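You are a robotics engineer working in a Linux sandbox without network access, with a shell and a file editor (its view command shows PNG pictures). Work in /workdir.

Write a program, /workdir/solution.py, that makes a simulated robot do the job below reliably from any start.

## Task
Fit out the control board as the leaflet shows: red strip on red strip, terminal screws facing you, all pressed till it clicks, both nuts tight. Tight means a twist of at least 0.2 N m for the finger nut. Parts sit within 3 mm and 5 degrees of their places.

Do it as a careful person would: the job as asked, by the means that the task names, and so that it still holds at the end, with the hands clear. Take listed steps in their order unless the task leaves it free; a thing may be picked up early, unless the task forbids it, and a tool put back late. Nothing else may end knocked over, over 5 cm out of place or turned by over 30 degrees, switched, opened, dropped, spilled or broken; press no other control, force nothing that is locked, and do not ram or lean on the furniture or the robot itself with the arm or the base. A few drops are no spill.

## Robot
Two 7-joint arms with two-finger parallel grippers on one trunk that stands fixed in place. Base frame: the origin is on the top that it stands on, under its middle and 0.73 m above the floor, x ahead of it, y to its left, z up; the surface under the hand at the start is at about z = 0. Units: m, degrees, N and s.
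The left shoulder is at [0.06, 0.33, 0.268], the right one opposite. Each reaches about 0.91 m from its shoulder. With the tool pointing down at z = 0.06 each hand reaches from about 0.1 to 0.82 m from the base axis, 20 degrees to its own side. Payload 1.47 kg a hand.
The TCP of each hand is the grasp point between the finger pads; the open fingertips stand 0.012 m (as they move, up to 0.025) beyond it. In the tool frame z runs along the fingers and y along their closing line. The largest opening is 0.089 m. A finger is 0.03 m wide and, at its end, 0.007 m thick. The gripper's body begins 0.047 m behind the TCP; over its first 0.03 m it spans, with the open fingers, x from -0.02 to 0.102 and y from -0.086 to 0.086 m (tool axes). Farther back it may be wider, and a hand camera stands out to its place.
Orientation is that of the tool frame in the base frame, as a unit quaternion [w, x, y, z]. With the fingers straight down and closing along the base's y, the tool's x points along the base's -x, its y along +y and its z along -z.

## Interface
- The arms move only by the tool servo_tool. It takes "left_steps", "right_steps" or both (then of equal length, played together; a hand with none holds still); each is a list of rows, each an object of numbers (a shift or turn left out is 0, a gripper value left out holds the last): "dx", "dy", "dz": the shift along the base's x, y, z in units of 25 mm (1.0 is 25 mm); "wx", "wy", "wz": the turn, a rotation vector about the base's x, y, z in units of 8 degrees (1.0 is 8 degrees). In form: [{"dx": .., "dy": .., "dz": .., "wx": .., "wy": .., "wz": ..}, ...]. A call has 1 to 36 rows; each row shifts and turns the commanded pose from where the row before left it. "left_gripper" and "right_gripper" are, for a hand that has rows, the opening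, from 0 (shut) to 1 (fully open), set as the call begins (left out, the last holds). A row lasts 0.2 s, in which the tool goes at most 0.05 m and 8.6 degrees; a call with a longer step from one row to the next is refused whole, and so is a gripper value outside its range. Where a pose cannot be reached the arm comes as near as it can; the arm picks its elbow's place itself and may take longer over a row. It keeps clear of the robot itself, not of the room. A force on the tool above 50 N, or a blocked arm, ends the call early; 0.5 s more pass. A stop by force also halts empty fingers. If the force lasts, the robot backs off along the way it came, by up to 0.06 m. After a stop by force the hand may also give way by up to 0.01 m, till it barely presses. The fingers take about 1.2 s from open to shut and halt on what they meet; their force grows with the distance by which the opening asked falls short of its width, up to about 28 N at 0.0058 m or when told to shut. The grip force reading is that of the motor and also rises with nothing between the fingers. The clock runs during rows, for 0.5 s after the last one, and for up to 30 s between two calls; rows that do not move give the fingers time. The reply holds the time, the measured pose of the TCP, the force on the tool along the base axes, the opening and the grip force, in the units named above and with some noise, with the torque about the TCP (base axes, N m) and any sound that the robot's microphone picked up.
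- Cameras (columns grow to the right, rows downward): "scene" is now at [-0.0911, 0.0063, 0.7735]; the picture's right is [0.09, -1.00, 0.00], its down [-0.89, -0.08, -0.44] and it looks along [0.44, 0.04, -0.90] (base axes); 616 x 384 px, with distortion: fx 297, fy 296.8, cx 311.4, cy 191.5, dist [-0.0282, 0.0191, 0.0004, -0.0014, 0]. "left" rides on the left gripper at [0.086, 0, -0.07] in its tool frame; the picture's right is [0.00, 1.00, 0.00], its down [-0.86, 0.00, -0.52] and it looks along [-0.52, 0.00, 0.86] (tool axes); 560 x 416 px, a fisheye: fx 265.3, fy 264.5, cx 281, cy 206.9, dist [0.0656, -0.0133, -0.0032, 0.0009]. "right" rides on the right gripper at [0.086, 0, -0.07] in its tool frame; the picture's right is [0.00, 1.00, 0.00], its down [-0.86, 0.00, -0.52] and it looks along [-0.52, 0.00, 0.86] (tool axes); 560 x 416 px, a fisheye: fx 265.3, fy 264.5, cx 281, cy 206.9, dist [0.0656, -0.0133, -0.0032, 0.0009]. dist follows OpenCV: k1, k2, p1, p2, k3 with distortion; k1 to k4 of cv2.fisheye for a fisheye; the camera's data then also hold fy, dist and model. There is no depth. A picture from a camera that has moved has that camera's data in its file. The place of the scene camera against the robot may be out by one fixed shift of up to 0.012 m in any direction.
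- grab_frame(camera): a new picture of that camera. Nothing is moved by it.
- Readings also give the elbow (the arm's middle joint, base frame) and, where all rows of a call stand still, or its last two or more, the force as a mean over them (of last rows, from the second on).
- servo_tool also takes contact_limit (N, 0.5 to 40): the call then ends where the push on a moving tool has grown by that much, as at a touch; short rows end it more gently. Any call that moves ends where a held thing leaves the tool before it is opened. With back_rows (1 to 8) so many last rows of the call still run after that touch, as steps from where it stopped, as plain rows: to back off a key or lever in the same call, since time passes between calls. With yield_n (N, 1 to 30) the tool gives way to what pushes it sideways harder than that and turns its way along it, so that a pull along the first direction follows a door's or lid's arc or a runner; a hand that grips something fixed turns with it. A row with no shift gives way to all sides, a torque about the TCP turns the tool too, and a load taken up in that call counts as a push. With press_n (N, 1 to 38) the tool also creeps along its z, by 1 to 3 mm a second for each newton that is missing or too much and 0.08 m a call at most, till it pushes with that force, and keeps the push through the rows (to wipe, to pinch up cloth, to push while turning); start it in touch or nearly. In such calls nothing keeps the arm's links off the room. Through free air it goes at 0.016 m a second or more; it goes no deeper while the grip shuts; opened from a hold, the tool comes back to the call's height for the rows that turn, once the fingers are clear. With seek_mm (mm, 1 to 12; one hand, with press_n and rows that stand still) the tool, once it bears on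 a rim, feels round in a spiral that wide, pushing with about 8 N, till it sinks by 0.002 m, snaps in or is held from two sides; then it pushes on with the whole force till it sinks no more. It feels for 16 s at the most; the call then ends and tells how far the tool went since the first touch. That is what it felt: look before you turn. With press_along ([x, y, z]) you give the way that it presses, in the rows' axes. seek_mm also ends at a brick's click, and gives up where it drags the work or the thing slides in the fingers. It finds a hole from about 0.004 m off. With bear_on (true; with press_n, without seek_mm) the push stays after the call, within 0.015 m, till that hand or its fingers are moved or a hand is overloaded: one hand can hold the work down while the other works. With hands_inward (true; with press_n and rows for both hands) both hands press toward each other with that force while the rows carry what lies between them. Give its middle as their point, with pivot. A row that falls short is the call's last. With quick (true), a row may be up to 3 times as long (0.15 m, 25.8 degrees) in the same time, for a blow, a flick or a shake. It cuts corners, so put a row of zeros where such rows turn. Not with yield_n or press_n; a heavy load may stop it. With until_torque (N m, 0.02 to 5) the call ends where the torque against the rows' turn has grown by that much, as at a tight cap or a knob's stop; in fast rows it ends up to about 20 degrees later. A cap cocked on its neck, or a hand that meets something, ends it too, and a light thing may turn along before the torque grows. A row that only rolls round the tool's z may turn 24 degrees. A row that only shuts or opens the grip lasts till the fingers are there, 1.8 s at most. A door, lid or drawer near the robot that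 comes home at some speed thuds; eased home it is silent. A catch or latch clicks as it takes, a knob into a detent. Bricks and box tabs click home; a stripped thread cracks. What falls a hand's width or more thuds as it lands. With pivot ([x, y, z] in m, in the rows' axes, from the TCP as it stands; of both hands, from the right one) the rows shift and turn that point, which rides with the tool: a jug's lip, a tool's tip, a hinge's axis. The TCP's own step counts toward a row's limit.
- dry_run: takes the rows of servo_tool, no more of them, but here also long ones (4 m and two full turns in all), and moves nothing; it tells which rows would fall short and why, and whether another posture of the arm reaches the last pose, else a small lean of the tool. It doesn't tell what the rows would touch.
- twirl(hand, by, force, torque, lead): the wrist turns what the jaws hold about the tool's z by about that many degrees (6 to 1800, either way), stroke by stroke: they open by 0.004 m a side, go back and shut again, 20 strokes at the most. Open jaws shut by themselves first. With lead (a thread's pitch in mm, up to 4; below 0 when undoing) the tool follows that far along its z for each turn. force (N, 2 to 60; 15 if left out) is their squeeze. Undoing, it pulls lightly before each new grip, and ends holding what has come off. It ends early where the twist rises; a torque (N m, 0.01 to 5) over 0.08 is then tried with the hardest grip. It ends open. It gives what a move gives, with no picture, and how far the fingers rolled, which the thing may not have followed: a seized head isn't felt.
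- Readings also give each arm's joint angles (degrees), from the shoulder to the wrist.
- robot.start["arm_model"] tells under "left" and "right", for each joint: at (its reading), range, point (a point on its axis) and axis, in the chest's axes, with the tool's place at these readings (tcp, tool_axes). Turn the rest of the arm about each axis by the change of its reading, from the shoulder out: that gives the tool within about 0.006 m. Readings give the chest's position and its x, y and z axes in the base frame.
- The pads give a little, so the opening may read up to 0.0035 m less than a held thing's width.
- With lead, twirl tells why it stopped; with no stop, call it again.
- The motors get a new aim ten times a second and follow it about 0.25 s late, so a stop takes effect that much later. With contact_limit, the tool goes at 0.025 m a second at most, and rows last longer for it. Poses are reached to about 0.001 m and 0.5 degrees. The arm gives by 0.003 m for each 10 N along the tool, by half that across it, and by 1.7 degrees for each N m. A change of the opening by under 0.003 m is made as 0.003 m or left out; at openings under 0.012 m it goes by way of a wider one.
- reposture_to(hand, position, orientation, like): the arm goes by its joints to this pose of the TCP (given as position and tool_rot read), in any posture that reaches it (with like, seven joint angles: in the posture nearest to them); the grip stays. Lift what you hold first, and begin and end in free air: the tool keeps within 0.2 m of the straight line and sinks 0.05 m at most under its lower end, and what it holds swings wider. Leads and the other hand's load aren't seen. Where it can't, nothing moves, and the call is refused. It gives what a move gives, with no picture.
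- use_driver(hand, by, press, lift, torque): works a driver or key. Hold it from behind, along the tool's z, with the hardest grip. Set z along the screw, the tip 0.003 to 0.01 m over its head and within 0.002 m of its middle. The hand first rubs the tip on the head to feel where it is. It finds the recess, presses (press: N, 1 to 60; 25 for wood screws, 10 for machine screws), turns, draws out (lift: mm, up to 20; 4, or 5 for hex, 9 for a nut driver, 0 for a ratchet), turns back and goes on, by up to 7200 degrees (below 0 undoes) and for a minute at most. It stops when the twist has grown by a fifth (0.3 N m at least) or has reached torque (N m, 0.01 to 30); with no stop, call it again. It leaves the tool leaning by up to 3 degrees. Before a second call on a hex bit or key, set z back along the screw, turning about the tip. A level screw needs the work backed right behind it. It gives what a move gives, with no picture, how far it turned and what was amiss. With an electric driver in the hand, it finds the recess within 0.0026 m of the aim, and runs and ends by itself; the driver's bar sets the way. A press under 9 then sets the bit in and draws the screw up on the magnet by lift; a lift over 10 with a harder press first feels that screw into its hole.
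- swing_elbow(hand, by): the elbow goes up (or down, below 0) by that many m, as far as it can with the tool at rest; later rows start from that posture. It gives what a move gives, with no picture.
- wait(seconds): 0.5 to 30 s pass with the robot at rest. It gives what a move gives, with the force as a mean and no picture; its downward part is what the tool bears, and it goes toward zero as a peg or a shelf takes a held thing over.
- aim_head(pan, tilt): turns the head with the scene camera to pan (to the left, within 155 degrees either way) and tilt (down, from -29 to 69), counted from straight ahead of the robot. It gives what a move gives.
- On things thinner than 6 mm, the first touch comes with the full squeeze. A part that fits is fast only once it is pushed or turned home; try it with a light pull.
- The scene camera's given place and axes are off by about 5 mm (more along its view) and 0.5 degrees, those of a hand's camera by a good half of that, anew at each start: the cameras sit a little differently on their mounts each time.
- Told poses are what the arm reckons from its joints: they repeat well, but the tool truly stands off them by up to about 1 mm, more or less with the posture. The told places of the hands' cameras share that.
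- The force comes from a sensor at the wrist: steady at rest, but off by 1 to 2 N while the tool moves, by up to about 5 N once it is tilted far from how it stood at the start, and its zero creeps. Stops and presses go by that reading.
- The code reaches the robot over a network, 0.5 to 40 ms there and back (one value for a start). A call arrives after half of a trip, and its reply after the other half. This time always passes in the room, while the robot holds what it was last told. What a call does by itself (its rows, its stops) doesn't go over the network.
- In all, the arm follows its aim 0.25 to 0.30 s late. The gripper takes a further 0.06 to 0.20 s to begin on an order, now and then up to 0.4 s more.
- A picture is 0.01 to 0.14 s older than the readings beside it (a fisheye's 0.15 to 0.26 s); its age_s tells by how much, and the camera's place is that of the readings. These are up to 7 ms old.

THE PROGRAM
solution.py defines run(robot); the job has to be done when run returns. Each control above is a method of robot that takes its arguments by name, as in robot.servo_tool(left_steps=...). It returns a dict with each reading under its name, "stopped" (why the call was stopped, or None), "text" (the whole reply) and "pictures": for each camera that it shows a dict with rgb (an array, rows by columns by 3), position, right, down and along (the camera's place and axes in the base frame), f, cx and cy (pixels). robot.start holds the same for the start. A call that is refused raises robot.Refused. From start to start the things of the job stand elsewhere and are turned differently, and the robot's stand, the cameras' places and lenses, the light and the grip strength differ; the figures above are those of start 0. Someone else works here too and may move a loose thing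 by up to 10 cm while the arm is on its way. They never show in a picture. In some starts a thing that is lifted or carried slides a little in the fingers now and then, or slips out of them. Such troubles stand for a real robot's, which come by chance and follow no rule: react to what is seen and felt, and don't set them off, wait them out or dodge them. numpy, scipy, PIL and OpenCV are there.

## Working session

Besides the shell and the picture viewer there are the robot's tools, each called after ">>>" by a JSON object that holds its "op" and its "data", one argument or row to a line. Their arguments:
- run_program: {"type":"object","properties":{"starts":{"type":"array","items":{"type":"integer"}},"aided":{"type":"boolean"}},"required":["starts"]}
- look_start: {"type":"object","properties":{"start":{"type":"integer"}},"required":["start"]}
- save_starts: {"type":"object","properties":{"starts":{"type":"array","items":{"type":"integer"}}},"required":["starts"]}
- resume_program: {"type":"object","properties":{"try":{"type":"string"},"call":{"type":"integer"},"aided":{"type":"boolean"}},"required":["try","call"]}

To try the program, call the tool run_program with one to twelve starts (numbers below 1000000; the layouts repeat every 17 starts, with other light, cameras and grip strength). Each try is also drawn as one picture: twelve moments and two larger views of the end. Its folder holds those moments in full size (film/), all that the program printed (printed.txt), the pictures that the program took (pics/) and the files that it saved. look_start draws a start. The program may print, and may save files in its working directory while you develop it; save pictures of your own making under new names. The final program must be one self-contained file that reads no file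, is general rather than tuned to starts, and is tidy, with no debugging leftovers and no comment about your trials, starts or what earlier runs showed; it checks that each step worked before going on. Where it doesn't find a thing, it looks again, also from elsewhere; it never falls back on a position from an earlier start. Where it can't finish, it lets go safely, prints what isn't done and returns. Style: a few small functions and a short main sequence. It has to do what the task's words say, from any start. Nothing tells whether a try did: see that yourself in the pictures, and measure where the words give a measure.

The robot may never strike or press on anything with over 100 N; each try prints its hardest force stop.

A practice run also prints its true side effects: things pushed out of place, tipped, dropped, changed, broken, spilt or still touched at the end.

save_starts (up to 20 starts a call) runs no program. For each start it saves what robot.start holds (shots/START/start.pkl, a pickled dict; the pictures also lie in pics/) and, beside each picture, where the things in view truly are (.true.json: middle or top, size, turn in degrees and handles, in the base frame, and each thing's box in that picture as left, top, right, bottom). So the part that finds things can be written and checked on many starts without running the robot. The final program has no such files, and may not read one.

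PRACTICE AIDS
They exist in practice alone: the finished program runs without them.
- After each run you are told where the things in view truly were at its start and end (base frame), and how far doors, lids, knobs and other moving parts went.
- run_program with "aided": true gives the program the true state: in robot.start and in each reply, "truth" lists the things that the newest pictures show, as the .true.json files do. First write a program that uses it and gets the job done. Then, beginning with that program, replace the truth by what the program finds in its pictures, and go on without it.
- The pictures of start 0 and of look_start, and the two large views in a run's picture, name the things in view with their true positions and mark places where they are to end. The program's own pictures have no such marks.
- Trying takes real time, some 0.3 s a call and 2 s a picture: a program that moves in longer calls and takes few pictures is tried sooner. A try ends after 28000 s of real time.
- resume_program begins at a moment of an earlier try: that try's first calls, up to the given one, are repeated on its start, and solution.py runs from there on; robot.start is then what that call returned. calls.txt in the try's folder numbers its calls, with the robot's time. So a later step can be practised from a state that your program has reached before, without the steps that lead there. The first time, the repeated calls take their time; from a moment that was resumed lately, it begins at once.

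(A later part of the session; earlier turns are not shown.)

```bash
cd /workdir/dev; cat src/e_bench.py src/f_find.py src/g_plan.py
```

```text
# ---------------------------------------------------------------- getting to know the table

SURVEY = [(0.30, -0.10, 10, 28), (0.33, -0.40, 0, 18), (0.22, -0.09, 115, 15), (0.24, -0.52, -110, 15),
          (0.33, -0.22, -75, 10)]  # x, y, camera side and pitch of the right hand; the left one mirrors them


class Bench:
    """The two arms and what is known of the table."""

    def __init__(self, robot):
        self.link, self.terrain = Link(robot), Terrain()
        self.arms = left, right = [Arm(self.link, side, self.terrain) for side in ('left', 'right')]
        left.other, right.other = right, left
        self.board = None
        self.fitted = []   # (shape, pose in the board's frame) of the board and of what has been fitted
        self.scenery = []  # (shape, pose) of other things that are known
        self.views = []    # the latest pictures of the whole table
        self.visited = []  # points at which these pictures are out of date, or have been followed up
        self.parts = []    # loose parts that have been seen from close by
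        self.misses = []   # tool poses at which a grasp has failed
        self.chance = np.random.default_rng(0)

    @property
    def assembly(self):
        return [(shape, self.board @ placed) for shape, placed in self.fitted]

    @property
    def fixed(self):
        return self.assembly + self.scenery

    def redraw(self):
        self.terrain.set_known(self.fixed)

    def scene_view(self):
        return View(*self.link.picture('scene'))


def unfold(bench):
    """Lifts both hands over everything on the table and parks them at the sides."""
    for arm in bench.arms:
        x, y, z = arm.tool[:3, 3]
        arm.glide(shift(z=max(0.34 - z, 0)) @ arm.tool, settle=0)
    for arm in sorted(bench.arms, key=lambda arm: arm.sign * arm.tool[1, 3]):
        arm.travel(arm.home, settle=0)


def spot_board(bench):
    for pan, tilt in ((0, 60), (12, 50), (-12, 50)):
        bench.link.call('aim_head', pan=pan, tilt=tilt)
        view = bench.scene_view()
        middle = np.array([0.32, 0, 0.01])
        _, match, placed = search(Patch(view, middle, 0.36, Z, 0.003), BOARD,
                                      [shift(*middle[:2]) @ turn(Z, yaw) for yaw in range(-32, 33, 8)], slide=0.3)[0]
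        if match > 0.4:
            return refine([Patch(view, placed[:3, 3], 0.15)], [(BOARD, placed)], placed, (20, 20, 0, 0, 0, 10))[0] @ placed
    raise Trouble('the board is nowhere to be seen')


def survey(bench, stray=0.0):
    """Pictures of the whole table from above; the viewpoints stray from the usual ones by some share."""
    bench.views, bench.visited, bench.parts = [], [], []
    for arm in bench.arms:
        arm.other.park()
        for viewpoint in SURVEY:
            x, y, side, pitch = viewpoint + stray * bench.chance.uniform(-1, 1, 4) * (0.05, 0.06, 40, 12)
            with contextlib.suppress(Trouble):
                arm.travel(pointing_down((x, y * arm.sign, 0.25 - 0.05 * stray), side * arm.sign, pitch))
                bench.views.append(arm.look())


def board_views(bench, arm):
    """Pictures of the board from all round."""
    arm.other.park()
    views = []
    for side in np.array([120, 60, 0, -60, -120]) * arm.sign + bearing(bench.board[:3, 3] - arm.shoulder):
        for height in (0.11, 0.15, 0.2):
            goal = pointing_down(bench.board[:3, 3] + height * Z, side) @ shift(-0.05)
            if arm.strain(goal) < math.inf and arm.routes(goal):
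                arm.travel(goal, settle=3)
                views.append(arm.look())
                break
    return views


def calibrate(views, board):
    """The hand camera's true place on the tool, and the board's pose, from pictures of the board."""
    spotted = [search(Patch(view, board[:3, 3], 0.14, Z, 0.0015), BOARD, [board], slide=0.03)[0][2] for view in views]
    board = pose(board[:3, :3], np.median(spotted, 0)[:3, 3])

    def placed(values):
        return board @ nudge([values[0], values[1], 0, 0, 0, values[2]])

    def scene(values, view):
        return [(BOARD, view.tool @ inv(nudge(values[3:])) @ inv(view.tool) @ placed(values))]

    values, _ = fit([Patch(view, carry(board, 0.015 * Z), 0.115, pitch=0.0009) for view in views], scene,
                    (0.5, 0.5, 0.4, 0.5, 0.5, 0.8, 0.3, 0.3, 0.3), np.array([10, 10, 5, 3, 3, 3, 1, 1, 1]),
                    (2.1, 1.2, 0.7))
    return nudge(values[3:]) @ CAMERA_MOUNT, placed(values)


def overview(view):
    """The table as one picture shows it, seen from above, without what is only glimpsed at a low angle."""
    x, y, height = view.camera[:3, 3]
    patch = Patch(view, (x, y, 0.004), 1.5 * height, Z, max(height / 170, MM))
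    patch.usable &= norm(patch.points()[..., :2] - (x, y), axis=-1) < 1.6 * height
    return patch


def least_over(terrain, patches, images):
    """For each cell of the terrain, the least value that any of the patches has there (2 where none sees it)."""
    least = np.full(terrain.CELLS, 2, np.float32)
    for patch, image in zip(patches, images):
        corners = (patch.points()[(0, 0, -1), (0, -1, 0), :2] - terrain.CORNER)[:, ::-1] / MM
        warp = cv2.getAffineTransform(np.float32([(0, 0), (1, 0), (0, 1)]) * (patch.size - 1), np.float32(corners))
        least = np.minimum(least, cv2.warpAffine(np.where(patch.usable, image, np.float32(2)), warp,
                                                 terrain.CELLS[::-1], flags=cv2.INTER_NEAREST, borderValue=2))
    return least


def map_strange(bench):
    """Enters whatever is large and not wood, such as the leaflets, in the terrain."""
    terrain, patches = bench.terrain, [overview(view) for view in bench.views]
    evidence = [blur(patch.unlike('wood') - np.minimum(np.minimum(patch.unlike('metal'), patch.unlike('black')), 0.5), 2)
                for patch in patches]
    covered = (least_over(terrain, patches, evidence) > 0) & ~grow(terrain.known > 0, 6)
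    covered[:terrain.cells(0.2 * X)[0]] = False
    covered = ~grow(~grow(covered, 2), 2)
    terrain.set_strange(covered & grow(~grow(~covered, 30), 38))


def map_loose(bench, views, besides=()):
    """Notes where the pictures show loose things, other than the given (shape, pose) pairs."""
    patches = [overview(view) for view in views]
    least = least_over(bench.terrain, patches, [blur(patch.unexplained([*bench.fixed, *besides]), 1) for patch in patches])
    bench.terrain.loose = np.where(least < 2, grow((least > 0.4) & (least < 2), 1), bench.terrain.loose)


def patches_at(views, point, radius, count, axis=None, pitch=0.0):
    """Patches round a point from the nearest few of the views that show it whole."""
    views = sorted(views, key=lambda view: norm((view.camera[:3, 3] - point) * (1.6, 1.6, 1)))
    shown = (view for view in views if view.sample(point + np.mgrid[-1:2, -1:2, :1].T[0] * radius / 3)[1].all())
    return [Patch(view, point, radius, axis, pitch) for view in itertools.islice(shown, count)]


def find_tray(bench):
    near = carry(bench.board, (0, -0.2, 0))
    patches = patches_at(bench.views, near, 0.2, 3, Z, 0.002)
    poses = [pose(bench.board[:3, :3], near) @ turn(Z, yaw) for yaw in range(-30, 31, 6)]
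    _, match, placed = max((search(patch, TRAY, poses, bench.fixed, 0.12)[0] for patch in patches), key=lambda e: e[0])
    if match > 0.5:
        patches = patches_at(bench.views, placed[:3, 3], 0.09, 3)
        bench.scenery = [(TRAY, refine(patches, [(TRAY, placed)], placed, (10, 10, 0, 0, 0, 10))[0] @ placed)]
        bench.redraw()


def prepare(bench):
    """Finds the board, calibrates both hand cameras on it and maps the table."""
    terrain = bench.terrain
    terrain.set_strange(terrain.beyond(0.39))
    unfold(bench)
    bench.board, bench.fitted = spot_board(bench), [(BOARD, pose())]
    terrain.set_strange(terrain.beyond(bench.board[0, 3] + 0.14))
    bench.redraw()
    for arm in bench.arms:
        arm.eye, bench.board = calibrate(board_views(bench, arm), bench.board)
    bench.redraw()
    survey(bench)
    find_tray(bench)
    map_strange(bench)
    map_loose(bench, bench.views)


# ---------------------------------------------------------------- finding the parts

def poses_at(bench, kind, point, rests, step):
    """The ways in which a part may lie round a point."""
    ground = np.median(bench.terrain.known[bench.terrain.cells(point + np.mgrid[-2:3, -2:3, :1].T * 0.005)])
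    return [shift(*point[:2], ground) @ kind.resting(rest, yaw) for rest in rests
            for yaw in range(0, 360 // (len(kind.twins) if rest[2, 2] ** 2 > 0.99 else 1), step)]


def glimpses(bench, kind):
    """Points, not yet visited, at which the part's colour stands out, the plainest first."""
    found = []
    for patch in map(overview, bench.views):
        merit = np.maximum(patch.unexplained(bench.fixed) - patch.unlike(kind.colour), 0) * patch.usable
        merit = blur(merit, min(kind.shape.radius, 0.06) / 3.5 / patch.pitch)
        peaks = (merit == cv2.dilate(merit, np.ones((9, 9), np.uint8))) & (merit > 0.08)
        found += zip(merit[peaks], patch.points()[peaks])
    points = []
    for _, point in sorted(found, key=lambda entry: -entry[0]):
        in_reach = 0 < point[0] < 0.66 and abs(point[1]) < 0.62
        if (in_reach and bench.terrain.heights[bench.terrain.cells(point)] < 0.04
                and is_apart(point, points, kind.shape.radius * 0.9) and is_apart(point, bench.visited, 0.016)):
            points.append(point)
    return points


def is_apart(point, others, distance):
    return all(norm((point - other)[:2]) > distance for other in others)


def leads(bench, kind, thorough):
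    """Points at which the pictures of the table seem to show a part, the likeliest first."""
    found, radius = [], kind.shape.radius
    for point in glimpses(bench, kind)[:25]:
        poses = poses_at(bench, kind, point, kind.rests[:None if thorough else 2], 10 if kind is BRIDGE else 30)
        results = [search(patch, kind.shape, poses, bench.fixed, radius * 0.7)[0]
                   for patch in patches_at(bench.views, point, radius * 1.7 + 0.008, 2, Z, radius / 16)]
        if results:
            score, match = np.mean([result[:2] for result in results], 0)
            if score > (10 if thorough else 25) and match > (0.25 if thorough else 0.45):
                found.append((match, Part(kind, results[0][2]).middle))
    return [point for _, point in sorted(found, key=lambda entry: -entry[0])]


def close_view(bench, point, radius):
    """A picture of what lies at a point, from as near as a hand can easily get."""
    options = []
    for arm, distance, side, pitch in itertools.product(bench.arms, (0.06, 0.09, 0.13, 0.2), range(0, 360, 30),
                                                        (0, 20, -20, 40)):
        tool = pointing_down(point, side, pitch) @ shift(-0.035, 0, -max(distance, radius * 1.2))
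        joints = arm.posture(tool)
        if joints is not None:
            options.append((arm.effort(joints) + 30 * distance + abs(pitch) / 40 + bench.chance.random() / 2,
                            arm, tool, joints))
    for _, arm, tool, joints in sorted(options, key=lambda option: option[0]):
        sight = np.linspace(point + 0.012 * Z, (tool @ arm.eye)[:3, 3], 30)[3:]
        if arm.can_pass(joints) and bench.terrain.clearance(sight, 2) > 0:
            with contextlib.suppress(Trouble):
                arm.travel(tool, opening=FULL_OPENING)
                return arm.look()
    raise Trouble('no hand gets near enough to look')


def guesses_at(bench, view, point, wanted):
    """The likeliest readings of what lies at a point, among the parts whose colour shows there."""
    radius = max(wanted.shape.radius, 0.018)
    patch, core = (Patch(view, point, size, Z, radius / 22) for size in (radius * 1.8, radius * 0.9))
    found = [(search(patch, kind.shape, poses_at(bench, kind, point, [rest], 5 if kind is BRIDGE else 20),
                     bench.fixed, radius * 0.55)[0], kind)
             for kind in KINDS for rest in kind.rests
             if kind is wanted or BRIDGE not in (kind, wanted) and np.mean(core.unlike(kind.colour) < 0.3) > 0.02]
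    return [Part(kind, placed) for (_, _, placed), kind in sorted(found, key=lambda entry: -entry[0][0])[:4]]


def identify(bench, views, guesses):
    """Fits each guess to the pictures. Gives those that match the latest one, the best first."""
    point, radius = guesses[0].middle, max(guesses[0].kind.shape.radius * 1.1, 0.024)
    patches = [Patch(view, point, radius, pitch=radius / 90) for view in views]
    leeway = (3, 3, 0.5, 2, 2, 10) if len(views) == 1 else (3, 3, 1.5, 5, 5, 10)
    found = []
    for guess in guesses:
        motion, gain = refine(patches, [guess.item], shift(*guess.middle), leeway, fixed=bench.fixed)
        scores, matches = zip(*(search(patch, guess.kind.shape, [motion @ guess.pose], bench.fixed)[0][:2]
                                for patch in patches))
        if matches[-1] > 0.35 and scores[-1] > 15:
            found.append((sum(scores) + 0.5 * gain * (patches[0].pitch / MM) ** 2, Part(guess.kind, motion @ guess.pose)))
    return [part for _, part in sorted(found, key=lambda entry: -entry[0])]


def find(bench, kind):
    """Looks for a loose part, over the whole table again if need be. Gives a close picture and its readings."""
    for sweep in range(4):
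        if sweep or not bench.views:
            survey(bench, stray=min(sweep / 2, 1))
            map_loose(bench, bench.views)
        known, tried = [part.middle for part in bench.parts if part.kind is kind], []
        for point in itertools.chain(known, (point for thorough in (False, True)[:1 + (sweep > 0)]
                                             for point in leads(bench, kind, thorough)[:4])):
            if is_apart(point, tried, 0.012):
                tried.append(point)
                view = close_view(bench, point, kind.shape.radius)
                guesses = identify(bench, [view], guesses_at(bench, view, point, kind))
                note_part(bench, point, guesses[:1])
                if guesses and guesses[0].kind is kind:
                    return view, guesses
    raise Trouble(f'no loose {kind.name} is to be found')


def note_part(bench, point, parts):
    """Replaces what was known of a point by the parts that lie there now."""
    points = [point, *(part.middle for part in parts)]
    bench.visited += points
    bench.parts = [*parts, *(part for part in bench.parts if is_apart(part.middle, points, 0.012))]


# ---------------------------------------------------------------- choosing how to take hold

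SKIM, STANDOFF = 0.8 * MM, 0.04  # the fingertips' height over the ground at a grasp; the length of an approach


@dataclass
class Hold:
    """A way to take a part: to fit it at once, to pass it to the other hand, or just to move it."""
    purpose: str
    tool: np.ndarray
    width: float
    opening: float
    cost: float


def swept(tool, width, opening):
    """Points that the fingers' ends pass as they shut."""
    return carry(tool, np.vstack([points[points[:, 2] > -0.02]
                                  for points in map(finger_points, np.round([opening, width], 3))]))


def top_holds(terrain, part):
    if part.pose[2, 2] > 0.95:
        upright = shift(*part.pose[:3, 3]) @ turn(Z, bearing(part.pose[:, 0]))
        for twin, (grip, width), slack in itertools.product(part.kind.twins, part.kind.grips, (0.012, 0.006)):
            tool = upright @ twin @ inv(grip)
            if terrain.clearance(swept(tool, width, width + slack), 2) > 0:
                yield Hold('fit', tool, width, width + slack, 0.006 / slack + grip[2, 3] * 100)


def side_holds(terrain, part, skew):
    """Holds as deep as the ground allows, closing at a skew to one of the part's axes, the hand leaning either way."""
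    kind = part.kind
    head = (max(height for _, height in kind.holds) - 1.2) * MM
    twins = kind.twins[:(len(kind.twins) + 1) // 2] if abs(part.pose[2, 2]) > 0.9 else [UPRIGHT]
    for placed, axis in itertools.product([part.pose @ twin for twin in twins], range(3)):
        if abs(placed[2, axis]) > 0.6:
            continue
        points, across = carry(placed, kind.points), bearing(placed[:, axis]) + skew
        span = points @ turn(Z, across)[:3, 0]
        square = skew == 0 and abs(placed[2, axis]) < 0.3
        if square:
            span = kind.points[:, axis]
            faces = [points[np.abs(span - end) < 0.6 * MM] for end in (span.min(), span.max())]
        else:
            faces = [points[np.abs((points - part.middle) @ turn(Z, across)[:3, 1]) < kind.shape.radius / 4]]
        width = np.ptp(span)
        for side, pitch, slack in itertools.product((90, -90), (0, 12, -12, 25, -25, 40, -40, 52), (0.012, 0.006)):
            if width + slack > 0.08:
                continue
            level = pointing_down(part.middle, across + side)
            tool = level @ turn(Y, pitch) @ shift(z=-fingertip(width))
            moves = np.linspace(-1, 1, 65)[:, None] * max(0.024, kind.shape.radius / 3) * level[:3, 0]
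            fingers = swept(tool, width, width + slack)
            lifts = SKIM - terrain.clearance(fingers[fingers[:, 2] < 0.045] + moves[:, None], 2)
            moves = (moves[:, None] + (lifts[:, None] + np.arange(12) * MM)[..., None] * Z).reshape(-1, 3)
            area = np.min([pad_area(carry(inv(tool), face), moves @ tool[:3, :3], width) for face in faces], 0)
            edge = carry(inv(placed) @ tool, [(x, 0, fingertip(width) - back) for x in (-0.015, 0.015)
                                              for back in (0, 0.027)])[:, 2].max() + moves @ placed[:3, 2]
            cost = (30 / (area + 0.1) + 0.02 * norm(moves, axis=1) / MM + 0.006 / slack + abs(pitch) / 40
                    + np.tile(np.arange(12), len(lifts)) * 0.1 + 4 * (axis == 2) + abs(skew) / 10)
            leaves_head = (edge < head) & (axis < 2) & square & (kind is not BRIDGE)
            for purpose, costs in (('move', cost), ('pass', np.where(leaves_head, cost, np.inf))):
                best = costs.argmin()
                if area[best] > 7 and costs[best] < np.inf:
                    yield Hold(purpose, shift(*moves[best]) @ tool, width, width + slack, costs[best])


def pad_area(face, moves, width):
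    """How many square millimetres of a face (tool frame) the pad covers after each of some moves of the tool."""
    face = np.unique(np.round(face[:, ::2] / MM), axis=0) * MM
    return ((np.abs(face[:, 0] - moves[:, :1]) < 0.015) & (face[:, 1] - moves[:, 2:] < fingertip(width))).sum(1)


def seatings(arm, kind, grip, seat, terrain=None):
    """The turns of the part with which the arm can bring it to its seat, with their strain, the easiest first."""
    width = np.ptp(carry(grip, kind.points)[carry(grip, kind.points)[:, 2] < fingertip(0.02), 1])
    options = [(max(arm.strain(shift(z=height) @ seat @ twin @ inv(grip)) for height in (0, STANDOFF)), twin)
               for twin in kind.twins
               if kind is not PILLAR or arm.terrain.clearance(swept(seat @ twin @ inv(grip), width, width + 0.006), 2) > 0]
    return sorted((option for option in options if option[0] < math.inf), key=lambda option: option[0])


def receiving_grips(taker, kind, given, width, seat):
    """The grips in which a hand can take a part from the other one and then fit it: (cost, grip, width)."""
    found = []
    for number, (grip, own_width) in enumerate(kind.grips):
        places = seatings(taker, kind, grip, seat)
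        if places and not hands_clash(inv(given), round(width + 0.01, 3), inv(grip), round(own_width + 0.01, 3)):
            found.append((places[0][0] + 2 * abs(grip[1, :3] @ given[1, :3]) + number // 2, grip, own_width))
    return sorted(found, key=lambda entry: entry[0])


def leads_on(arm, part, hold, seat):
    """Whether the arm can make a hold and go on from it as intended."""
    grip = inv(hold.tool) @ part.pose
    if arm.strain(hold.tool) + arm.strain(shift(z=STANDOFF) @ hold.tool) == math.inf:
        return False
    if hold.purpose == 'fit':
        return bool(seatings(arm, part.kind, grip, seat))
    return hold.purpose == 'move' or bool(receiving_grips(arm.other, part.kind, grip, hold.width, seat))


def best_hold(bench, part, seat, skews=(0, 15, -15, 30, -30, 45)):
    """The arm and the hold with which to take a part, or None; skewed holds only where square ones are poor."""
    terrain, best = bench.terrain, (math.inf, None)
    for skew in skews:
        options = []
        for hold in itertools.chain(top_holds(terrain, part) if skew == 0 else (), side_holds(terrain, part, skew)):
            points = np.vstack([swept(hold.tool, hold.width, hold.opening), *[carry(hold.tool, PALM_POINTS)] * 20])
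            cost = (hold.cost + {'fit': 0, 'pass': 6, 'move': 12}[hold.purpose] + min(terrain.crowding(points) / 30, 10)
                    + sum(6 / (1 + (offset(hold.tool, miss) ** 2).sum() / 200) for miss in bench.misses))
            options += [(cost + arm.effort(joints), arm, hold) for arm in bench.arms
                        if (joints := arm.posture(hold.tool)) is not None]
        for cost, arm, hold in sorted(options, key=lambda option: option[0]):
            if cost < best[0] and leads_on(arm, part, hold, seat):
                best = cost, (arm, hold)
        if best[0] < 19 + abs(skew) / 10:
            break
    return best[1]
```

```bash
cd /workdir/dev; cat src/h_handle.py x4.py x5.py lib.py calls.py t_m.py
```

```text
# ---------------------------------------------------------------- taking, moving and passing parts

def squeeze(arm, width):
    """Shuts the fingers, and checks that they hold something of about this width."""
    arm.set_opening(0)
    if not max(width * 0.6 - 2 * MM, 2 * MM) < arm.opening < width + 2.5 * MM:
        raise Trouble(f'the {arm.side} fingers shut to {arm.opening / MM:.1f} mm, not to {width / MM:.1f} mm')


def aim(bench, kind, seat):
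    """Brings a hand over a loose part and looks again until it is sure of it. Gives the arm, the hold and the part."""
    view, guesses = find(bench, kind)
    views = [view]
    for _ in range(4):
        part = guesses[0]
        map_loose(bench, views, [part.item])
        plan = best_hold(bench, part, seat)
        if plan is None:
            raise Trouble(f'no hand can get hold of the {kind.name}')
        arm, hold = plan
        arm.travel(shift(z=STANDOFF) @ hold.tool, opening=min(hold.width + 0.035, FULL_OPENING))
        views = [view, arm.look()]
        guesses = identify(bench, views, guesses[:3])
        note_part(bench, part.middle, guesses[:1])
        if not guesses or guesses[0].kind is not kind:
            raise Trouble(f'the {kind.name} is no longer where it was seen')
        seen = guesses[0]
        change = min((offset(part.pose, seen.pose @ twin) for twin in kind.twins), key=norm)
        spin = 0 if kind.twins is ROUND and part.pose[2, 2] ** 2 > 0.9 else (part.pose[:3, :3] @ change[3:])[2]
        if norm(seen.middle - part.middle) < 2 * MM and abs(spin) < 5 and norm(change[3:]) < 16:
            motion = shift(*(seen.middle - part.middle)[:2]) @ about(part.middle, turn(Z, spin))
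            hold.tool = motion @ hold.tool
            return arm, hold, Part(kind, motion @ part.pose)
    raise Trouble(f'the pictures of the {kind.name} do not agree')


def take(bench, arm, hold, part):
    """Lowers the fingers round a part, grips it and lifts it."""
    bench.misses.append(hold.tool)
    arm.glide(shift(z=STANDOFF * 0.7) @ hold.tool, opening=hold.opening)
    if arm.feel_to(hold.tool) > 2 * MM:
        raise Trouble(f'the fingers met something on their way to the {part.kind.name}')
    squeeze(arm, hold.width)
    centred = shift(y=-carry(inv(arm.tool), part.middle)[1])
    arm.load = part.kind, centred @ inv(arm.tool) @ part.pose
    arm.glide(shift(z=STANDOFF + 0.005) @ arm.tool, settle=0, step=0.012)
    arm.check_load()
    bench.misses.pop()
    note_part(bench, part.middle, [])


def free_spots(bench, radius):
    """Points of the bare table with room round them, the handiest first."""
    terrain = bench.terrain
    room = cv2.distanceTransform(np.uint8(~terrain.loose & (terrain.heights == 0)), cv2.DIST_L2, 3) * MM
    points = np.mgrid[0.16:0.46:0.015, -0.48:0.48:0.015, :1].T.reshape(-1, 3)
    spare = room[terrain.cells(points)] - radius
    cost = -np.minimum(spare, 0.035) * 12 + np.abs(points[:, 0] - 0.28) + np.abs(points[:, 1]) * 0.3
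    return points[spare > 0.005][np.argsort(cost[spare > 0.005])]


def set_down(bench, arm, seat, lying=None):
    """Puts the held part on the bare table, as it lay before, at a place from which it can be taken and fitted."""
    kind, grip = arm.load
    lying = arm.held.pose if lying is None else lying
    lying = shift(*-carry(lying, kind.shape.middle)[:2], -carry(lying, kind.shape.corners)[:, 2].min()) @ lying
    options = []
    for rank, spot in enumerate(free_spots(bench, kind.shape.radius * (0.4 if kind is BRIDGE else 1))[:200:4]):
        for yaw in range(0, 360, 20):
            part = Part(kind, shift(*spot) @ turn(Z, yaw) @ lying)
            joints = arm.posture(part.pose @ inv(grip))
            if joints is not None:
                options.append((rank / 15 + arm.effort(joints) + bench.chance.random() / 2, part))
    for _, part in sorted(options, key=lambda option: option[0]):
        tool = part.pose @ inv(grip)
        points = np.vstack([carry(part.pose, kind.points), swept(tool, arm.opening, arm.opening + 0.012)])
        if (bench.terrain.heights[bench.terrain.cells(points)].any() or bench.terrain.crowding(points)
                or arm.strain(tool) + arm.strain(shift(z=STANDOFF + 0.005) @ tool) == math.inf):
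            continue
        plan = best_hold(bench, part, seat, skews=(0,))
        if plan and plan[1].purpose != 'move':
            arm.travel(shift(z=STANDOFF + 0.005) @ tool, settle=0)
            arm.feel_to(shift(z=3 * MM) @ tool, 3)
            arm.feel_to(shift(z=-MM) @ tool, 3, MM)
            let_go(arm)
            bench.terrain.loose |= bench.terrain.layer([part.item]) > 0
            return note_part(bench, part.middle, [part])
    raise Trouble(f'there is no room to put the {kind.name} down')


def let_go(arm, by=0.01):
    arm.load = None
    arm.set_opening(arm.opening + by)
    arm.glide(shift(z=STANDOFF + 0.005) @ arm.tool, settle=0, step=0.012)


def meeting(bench, arm, relations):
    """A pose for a hand, low over the bare table, at which the other one can take up one of some lists of poses
    (in the first hand's frame). The lists come with a cost; gives the pose and the number of the list."""
    other, options = arm.other, []
    for _ in range(3000):
        x, y, z, side, pitch, roll = bench.chance.uniform((0.14, -0.25, 0.08, 0, -100, -40), (0.45, 0.25, 0.22, 360, 100, 40))
        tool = pointing_down((x, y, z), side, pitch) @ turn(X, roll)
        if tool[1, 2] * arm.sign < -0.2 or (joints := arm.posture(tool)) is None:
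            continue
        over_board = (np.abs(carry(inv(bench.board), (x, y, 0))[:2]) < (0.11, 0.145)).all()
        for number, (cost, poses) in enumerate(relations):
            if (tool @ poses[0])[2, 2] < 0.2 and (facing := other.posture(tool @ poses[0])) is not None:
                options.append((cost + arm.effort(joints) + other.effort(facing) + 2 * over_board + 10 * z, number, tool, joints))
    for _, number, tool, joints in sorted(options, key=lambda option: option[0]):
        postures = [other.posture(tool @ step) for step in relations[number][1]]
        if (all(facing is not None and other.can_pass(facing) for facing in postures)
                and arm.gap_to(joints, postures[0]) > 0.005 and all(
                    arm.posture(tool @ shift(z=-back)) is not None and arm.can_pass(arm.posture(tool @ shift(z=-back)))
                    for back in (0, 0.05))):
            return tool, number
    raise Trouble('the hands find no place to meet')


def gauge(holder, views, leeway=(3, 1, 3, 3, 15, 3)):
    """Corrects the held part's pose in the fingers, in which it may have slid or turned, from pictures."""
    kind, grip = holder.load
    part = holder.held
    pivot, radius = pose(holder.tool[:3, :3], part.middle), kind.shape.radius
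    hands = [arm.fingers for arm in (holder, holder.other)]
    patches = [Patch(view, part.middle, radius * 1.6, past_fingers=False) for view in views]
    poses = [pivot @ turn(Y, angle) @ inv(pivot) @ part.pose for angle in (0, 15, -15, 30, -30)]
    fits = [(*refine(patches, [(kind.shape, placed)], pivot, leeway, (3.2, 2.1), hands), placed) for placed in poses]
    motion, _, placed = max(fits, key=lambda entry: entry[1])
    placed = refine(patches, [(kind.shape, motion @ placed)], pivot, leeway, (1.2, 0.7), hands)[0] @ motion @ placed
    holder.load = kind, inv(holder.tool) @ placed


def hand_over(bench, giver, seat):
    """Passes the held part to the other hand, which takes it by its head. Gives that arm."""
    taker, (kind, given) = giver.other, giver.load
    grips = receiving_grips(taker, kind, given, giver.opening, seat)
    tool, number = meeting(bench, giver, [(cost, [given @ inv(grip) @ shift(z=-back) for back in (0.06, 0)])
                                          for cost, grip, _ in grips])
    _, grip, width = grips[number]
    giver.travel(tool)
    with giver.keeping_still():
        taker.travel(giver.held.pose @ inv(grip) @ shift(z=-0.06), settle=0)
    taker.glide(giver.held.pose @ inv(grip) @ shift(z=-0.03), settle=3, opening=width + 0.035)
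    giver.check_load()
    gauge(giver, [giver.look(), taker.look()])
    goals = (giver.held.pose @ inv(grip) @ shift(z=-back * MM) for back in np.arange(0, 3, 0.5))
    goal = next((goal for goal in goals if not hands_clash(giver.tool, round(giver.opening, 3), goal, round(width, 3))), None)
    if goal is None:
        raise Trouble(f'too little of the {kind.name} stands out of the fingers')
    taker.glide(goal @ shift(z=-0.018), opening=width + 0.01)
    if taker.feel_to(goal) > 2 * MM:
        raise Trouble(f'the fingers met something on their way to the {kind.name}')
    squeeze(taker, width)
    taker.load, giver.load = (kind, inv(goal) @ giver.held.pose), None
    giver.set_opening(giver.opening + 0.012)
    giver.glide(giver.tool @ shift(z=-0.05), settle=3, step=0.012, opening=FULL_OPENING)
    taker.check_load()
    gauge(taker, [giver.look(), taker.look()], (2, 0.01, 2, 0.01, 6, 0.01))
    return taker


def fetch(bench, kind, seat):
    """Gets a part into a hand in a grip in which it can be fitted. Gives that arm."""
    for _ in range(4):
        arm, hold, part = aim(bench, kind, seat)
        take(bench, arm, hold, part)
        if hold.purpose == 'move':
            set_down(bench, arm, seat)
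        else:
            return arm if hold.purpose == 'fit' else hand_over(bench, arm, seat)
    raise Trouble(f'the {kind.name} cannot be laid so that it can be fitted')
def extra(r):
    return [l[-150:] for l in r['text'].split('\n') if not l.startswith(('left', 'right', 'chest', 'head', 'time_s'))] or ''
def show(arm, seat, tag):
    print('   ', tag, offset(seat, arm.held.pose).round(1), arm.reading('ft_force').round(1), arm.reading('wrist_torque'), round(arm.opening / MM, 1), round(arm.link.readings['time_s'], 1), extra(arm.link.readings), flush=True)
def scan(bench, arm, seat, top, offs, deep=3.5):
    kind, grip = arm.load
    for off in offs:
        goal = shift(off[0] * MM, off[1] * MM) @ seat @ turn(Z, off[2]) @ inv(grip)
        arm.glide(shift(z=(top + 1.5) * MM) @ goal, step=0.005); before = ((arm.held.pose - seat)[:3, 3] / MM).round(1)
        low = shift(z=(top - deep) * MM) @ goal
        arm.move(low, 0.0015, 3); arm.aim = low
        now = (arm.held.pose - seat)[:3, 3] / MM
        print('   ', 'IN ' if now[2] < top - 2 else '-- ', before[:2], off[2], '->', now.round(1), arm.reading('mean force').round(1), arm.reading('wrist_torque'), extra(arm.link.readings), flush=True)
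        arm.glide(shift(z=(top + 2) * MM) @ goal, settle=0, step=0.003)
def enter(arm, seat, top):
    kind, grip = arm.load
    for off in ((0, 0), (.8, 0), (-.8, 0), (0, .8), (0, -.8), (.8, .8), (-.8, -.8), (.8, -.8), (-.8, .8)):
        goal = shift(off[0] * MM, off[1] * MM) @ seat @ inv(grip)
        arm.glide(shift(z=(top + 1.5) * MM) @ goal, step=0.005)
        low = shift(z=(top - 3.5) * MM) @ goal; arm.move(low, 0.0015, 3); arm.aim = low
        if offset(seat, arm.held.pose)[2] < top - 2: return goal
    print('NOT IN'); return goal
def hover(bench, kind, place, top, label):
    socket = shift(*np.array(place) * MM)
    arm = fetch(bench, kind, bench.board @ socket)
    grip = arm.load[1]
    socket = socket @ seatings(arm, kind, grip, bench.board @ socket, bench.terrain)[0][1]
    arm.travel(shift(z=top * MM + 0.015) @ bench.board @ socket @ inv(grip), settle=3)
    view = arm.look()
    motion = refine([Patch(view, carry(bench.board, socket[:3, 3]), 0.07)], bench.assembly, bench.board @ socket, (3, 3, 0, 0, 0, 2), fixed=[arm.held.item])[0]
    print(label, arm.side, round(arm.opening / MM, 1), 'board', offset(bench.board @ socket, motion @ bench.board @ socket)); bench.board = motion @ bench.board
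    _sheet(f'h_{label}.jpg', [Patch(view, arm.held.middle, kind.shape.radius * 1.3 + .02, past_fingers=False)], [arm.held.item, arm.fingers] + bench.assembly)
    checkpoint(bench, label)
    return arm, socket, bench.board @ socket
OFFS = [(x, 0, 0) for x in (0, 1, -1, 2, -2)] + [(0, y, 0) for y in (1, -1, 2, -2)]
def run(robot):
    robot = Recorder(robot); bench = Bench(robot)
    restore(bench, '/workdir/runs/012_start0', 'radio')
    arm = bench.arms[0]; kind, grip = arm.load
    socket = shift(-.006, -.042, .0123); seat = bench.board @ socket
    for off in ((2, 0), (0, 2.2), (0, 0)):
        arm.glide(shift(off[0] * MM, off[1] * MM, .0075) @ seat @ inv(grip), step=.005)
        for f in (6, 16, 28):
            arm.servo([{}] * 6, press_n=f, yield_n=1); show(arm, seat, f'{off} y{f}')
        if off != (0, 0):
            arm.aim = arm.tool; arm.move(shift(z=0.02) @ arm.tool, 0.004, 2); arm.aim = arm.tool; show(arm, seat, 'up')
    arm.servo([{}] * 6, press_n=1, yield_n=1); show(arm, seat, 'y1'); arm.aim = arm.tool
    let_go(arm, .006); bench.fitted.append((kind.shape, socket)); bench.redraw()
    for label, kind, place, top in (('pil1', PILLAR, (34, 96, 14.4), 38.2), ('pil2', PILLAR, (34, -96, 14.4), 38.2), ('bridge', BRIDGE, (34, 0, 40.4), 12.2)):
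        arm, socket, seat = hover(bench, kind, place, top, label)
        if label != 'pil2': scan(bench, arm, seat, top, OFFS + ([(0, 0, .7), (0, 0, -.7)] if kind is BRIDGE else []), 3.5 if kind is PILLAR else 2.5)
        goal = enter(arm, seat, top); arm.feel_to(shift(z=0.002) @ goal, 4); show(arm, seat, 'down'); arm.feel_to(shift(z=-0.003) @ goal, 4, MM); show(arm, seat, 'down')
        let_go(arm, .006); arm.look(); bench.fitted.append((kind.shape, socket)); bench.redraw()
    arm, socket, seat = hover(bench, NUT, (34, 96, 44.2), 8.4, 'nut1')
    scan(bench, arm, seat, 8.4, OFFS)
def extra(r):
    return [l for l in r['text'].split('\n') if not l.startswith(('left_', 'right_', 'chest', 'head', 'time_s'))] or ''
def show(arm, seat, tag):
    print('   ', tag, ((arm.held.pose - seat)[:3, 3] / MM).round(1), arm.reading('ft_force').round(1), arm.reading('wrist_torque'), round(arm.opening / MM, 1), round(arm.link.readings['time_s'], 1), arm.joints[6], extra(arm.link.readings), flush=True)
def run(robot):
    robot = Recorder(robot); bench = Bench(robot)
    restore(bench, '/workdir/runs/014_start0', 'nut1')
    arm = bench.arms[0]; kind, grip = arm.load
    seat = shift(*carry(bench.board, (.034, .096, .0442))) @ turn(Z, bearing(arm.held.pose[:, 0]))
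    arm.glide(shift(z=.010) @ seat @ inv(grip), step=.005); show(arm, seat, 'over')
    arm.servo([{}] * 6, press_n=4, yield_n=1); show(arm, seat, 'p4')
    arm.servo([{'wz': -2}] * 8 + [{}], press_n=4); show(arm, seat, 'turn')
    arm.servo([{}] * 4, press_n=1, yield_n=1); show(arm, seat, 'p1')
    for k in range(5):
        r = bench.link.call('twirl', hand='left', by=720, force=15, torque=0.3, lead=1.0); show(arm, seat, 'twirl'); print([k for k in r if not k.startswith(('left', 'right'))], [t for t in r.get('truth') or [] if 'nut' in t['name']])
        v = arm.look(); print([t for t in robot.truth or [] if 'nut' in t['name'] or 'bridge' in t['name']])
        if r['stopped']: break
    arm.aim = arm.tool; arm.glide(shift(z=.04) @ arm.tool); arm.look()
import pickle,time,glob,os,sys,json
for _f in sorted(glob.glob('/workdir/dev/src/*.py')): exec(compile(open(_f).read(),_f,'exec'))
np.set_printoptions(precision=3,suppress=True,linewidth=200); cv2.setNumThreads(1)
class FakeRobot:
    Refused=Exception
    def __init__(s,start): s.start=start
def fake(s=0):
    link=Link(FakeRobot(pickle.load(open(f'/workdir/shots/{s}/start.pkl','rb')))); t=Terrain(); L,R=Arm(link,'left',t),Arm(link,'right',t); L.other,R.other=R,L; return L,R
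def overlay(P,items,scale=4,edges=True):
    im=np.clip(cv2.resize(P.rgb*(.5+.5*P.usable[...,None]).astype(np.float32),None,fx=scale,fy=scale,interpolation=cv2.INTER_CUBIC),0,255); im=(255*(im/255)**.8).astype(np.uint8)[:,:,::-1].copy()
    if edges and items:
        t=P.render(items,scale)[0]; e=(t!=np.roll(t,1,0))|(t!=np.roll(t,1,1)); im[e]=(im[e]*.35+np.array([255,255,0])*.65)
    return im
def label(im,t,size=None):
    if size: im=cv2.resize(im,(size,size),interpolation=cv2.INTER_AREA if im.shape[0]>size else cv2.INTER_LINEAR)
    for i,l in enumerate(t.split('\n')):
        cv2.putText(im,l,(3,14+15*i),0,.45,(0,0,0),3); cv2.putText(im,l,(3,14+15*i),0,.45,(255,255,255),1)
    return im
def tile(ims,out,cols,size=None):
    size=size or max(i.shape[0] for i in ims); ims=[cv2.resize(i,(size,size),interpolation=cv2.INTER_AREA if i.shape[0]>size else cv2.INTER_LINEAR) for i in ims]
    while len(ims)%cols: ims.append(ims[0]*0)
    cv2.imwrite('/workdir/v/'+out,np.vstack([np.hstack(ims[i:i+cols]) for i in range(0,len(ims),cols)]))
def readlog(run,start="*"):
    f=open(glob.glob(f'/workdir/runs/{run:03d}_start{start}/log.pkl')[0],'rb'); out=[]
    while True:
        try: out.append(pickle.load(f))
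        except Exception: return out
        e=out[-1]
        if e['name']=='grab_frame' and 'refused' not in e['reply']: e['reply']={**last,**e['reply']}
        elif e['name']!='note' and 'time_s' in e['reply']: last=e['reply']
def toview(e,eye=None):
    cam=e['args']['camera']; p=dict(e['reply']['pictures'][cam]); p['rgb']=cv2.imdecode(p['rgb'],1); r=e['reply']
    camera=pose(Rotation.from_matrix(np.c_[p['right'],p['down'],p['along']]).as_matrix(),p['position'])
    if cam=='scene': v=View(p,camera)
    else:
        tool=pose((camera@inv(CAMERA_MOUNT))[:3,:3],r[cam+'_position']); v=View(p,tool@(CAMERA_MOUNT if eye is None else eye[cam]),tool,r[cam+'_opening'])
    v.side=cam; v.truth=r.get('truth'); v.raw=p['rgb']; v.read=r; v.tag=e['tag']; return v
def frames(log,tag=None): return [e for e in log if e['name']=='grab_frame' and (tag is None or e['tag']==tag)]
def calib(run,st):
    f=f'/workdir/v/cal_{run}_{st}.pkl'
    if os.path.exists(f): return pickle.load(open(f,'rb'))
    log=readlog(run,st); board=[e for e in log if e['name']=='note' and e['what']=='board'][0]['data']['pose']; eye={}
    for sd in ('right','left'):
        V=[toview(e) for e in frames(log,'cal') if e['args']['camera']==sd]; t=time.time()
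        eye[sd],board=calibrate(V,board); print(st,sd,offset(pose(),eye[sd]@inv(CAMERA_MOUNT)),board[:2,3]*1000,round(bearing(board[:,0]),2),round(time.time()-t))
    pickle.dump((eye,board),open(f,'wb')); return eye,board
NAMES={'blue motor driver':BLUE_DRIVER,'gold motor driver':GOLD_DRIVER,'radio module':RADIO,'ten amp fuse':FUSES[0],'fifteen amp fuse':FUSES[1],'twenty amp fuse':FUSES[2],'terminal block':TERMINAL,'bridge pillar':PILLAR,'fan bridge':BRIDGE,'finger nut':NUT}
RUNS=[(8,3),(8,5),(8,12)]+[(9,s) for s in (1,2,4,7,9,10,13,14,15)]
def offline(run,st,mapit=True):
    eye,board=calib(run,st); log=readlog(run,st); b=Bench(FakeRobot(log[0]['reply'])); b.board=board; b.fitted=[(BOARD,pose())]; b.redraw(); b.log=log; b.eye=eye
    for a in b.arms:
        a.eye=eye[a.side]; j=a.posture(a.home); r=b.link.readings; r[a.side+'_joint angles']=j; r[a.side+'_position']=a.home[:3,3]; r[a.side+'_tool_rot']=np.roll(Rotation.from_matrix(a.home[:3,:3]).as_quat(),1)
    b.views=[toview(e,eye) for e in frames(log,'survey')]
    b.truth={}
    for v in b.views:
        for t in v.truth or []: b.truth[t['name'],tuple(t['centre'])]=t
    b.truth=list(b.truth.values())
    if mapit: find_tray(b); map_strange(b); map_loose(b,b.views)
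    return b
def truepose(t):
    kind=NAMES[t['name']]; y=t['yaw']
    r,a={BLUE_DRIVER:(0,90),GOLD_DRIVER:(0,90),RADIO:(0,90),BRIDGE:(0,90),TERMINAL:(0,90)}.get(kind,(0,-90))
    pl=kind.resting(kind.rests[r],y+a); return shift(*(np.array(t['centre'])-carry(pl,kind.shape.middle))[:2],.004*(t['centre'][2]-carry(pl,kind.shape.middle)[2]>.003))@pl
def seat_of(b,kind):
    x,y,z={BLUE_DRIVER:(34,42,12.3),GOLD_DRIVER:(34,-70,12.3),RADIO:(-6,-42,12.3),TERMINAL:(-40,-42,10.5),PILLAR:(34,96,14.4),BRIDGE:(34,0,40.4),NUT:(34,-96,44.2)}.get(kind,(-36,46,12.4))
    return b.board@shift(x*MM,y*MM,z*MM)
from lib import *
log=readlog(int(sys.argv[1]),sys.argv[2]); a,b=int(sys.argv[3]),int(sys.argv[4])
for e in log:
    if e['name']!='note' and a<=e['n']<=b:
        r=e['reply']; A=e['args']; sd=A.get('hand') or A.get('camera') or ('left' if 'left_steps' in A else 'right')
        st=[s for s in e['stack'] if s not in('call','servo','<module>','run','_run_code','_run_module_code','run_path','picture','_run_module_as_main')]
        if 'refused' in r: print(e['n'],e['name'],r); continue
        if sd=='scene' or 'time_s' not in r: continue
        print(e['n'],f"{r['time_s']:.1f}",sd[0],'<'.join(st[:3]),len(A.get(sd+'_steps',[])),(np.array(r[sd+'_position'])*1000).round(1),np.round(r.get(sd+'_mean force',r[sd+'_ft_force']),1),round(r[sd+'_opening']*1000,1),(r.get('stopped') or '')[:40],r.get('sound',''))
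        if len(sys.argv)>5: print(r['text'])
from lib import *
k=int(sys.argv[1]); H=pickle.load(open(f'/workdir/v/hyp{k}.pkl','rb')); K={x.name:x for x in KINDS}
for run,st in RUNS[k::2]:
    b=offline(run,st); out=[]; t0=time.time()
    parts=[Part(K[x['true']],max([g for g in x['G'] if g['kind']==x['true']],key=lambda g:g['s2']+.1*g['g'])['pose']) for x in H if x['st']==st]
    parts+=[Part(BRIDGE,truepose(t)) for t in b.truth if t['name']=='fan bridge']
    for p in parts:
        keep=b.terrain.loose.copy(); b.terrain.loose&=~grow(b.terrain.layer([p.item])>0,4)
        o=best_hold(b,p,seat_of(b,p.kind)); b.terrain.loose=keep
        if o is None: out.append(f'{p.kind.name} {p.middle} NONE')
        else:
            a,h=o; pitch=round(math.degrees(math.asin(h.tool[2,0])))
            sk=min(abs(wrap(2*(bearing(h.tool[:,1])-bearing(p.pose[:,i]))))/2 for i in range(3) if abs(p.pose[2,i])<.6)
            if h.purpose=='move': out.append(f'{p.kind.name[:4]} {a.side[0]} p{pitch} s{sk:.0f} {h.cost:.1f}')
    print(st,round(time.time()-t0),' | '.join(out),flush=True)
```

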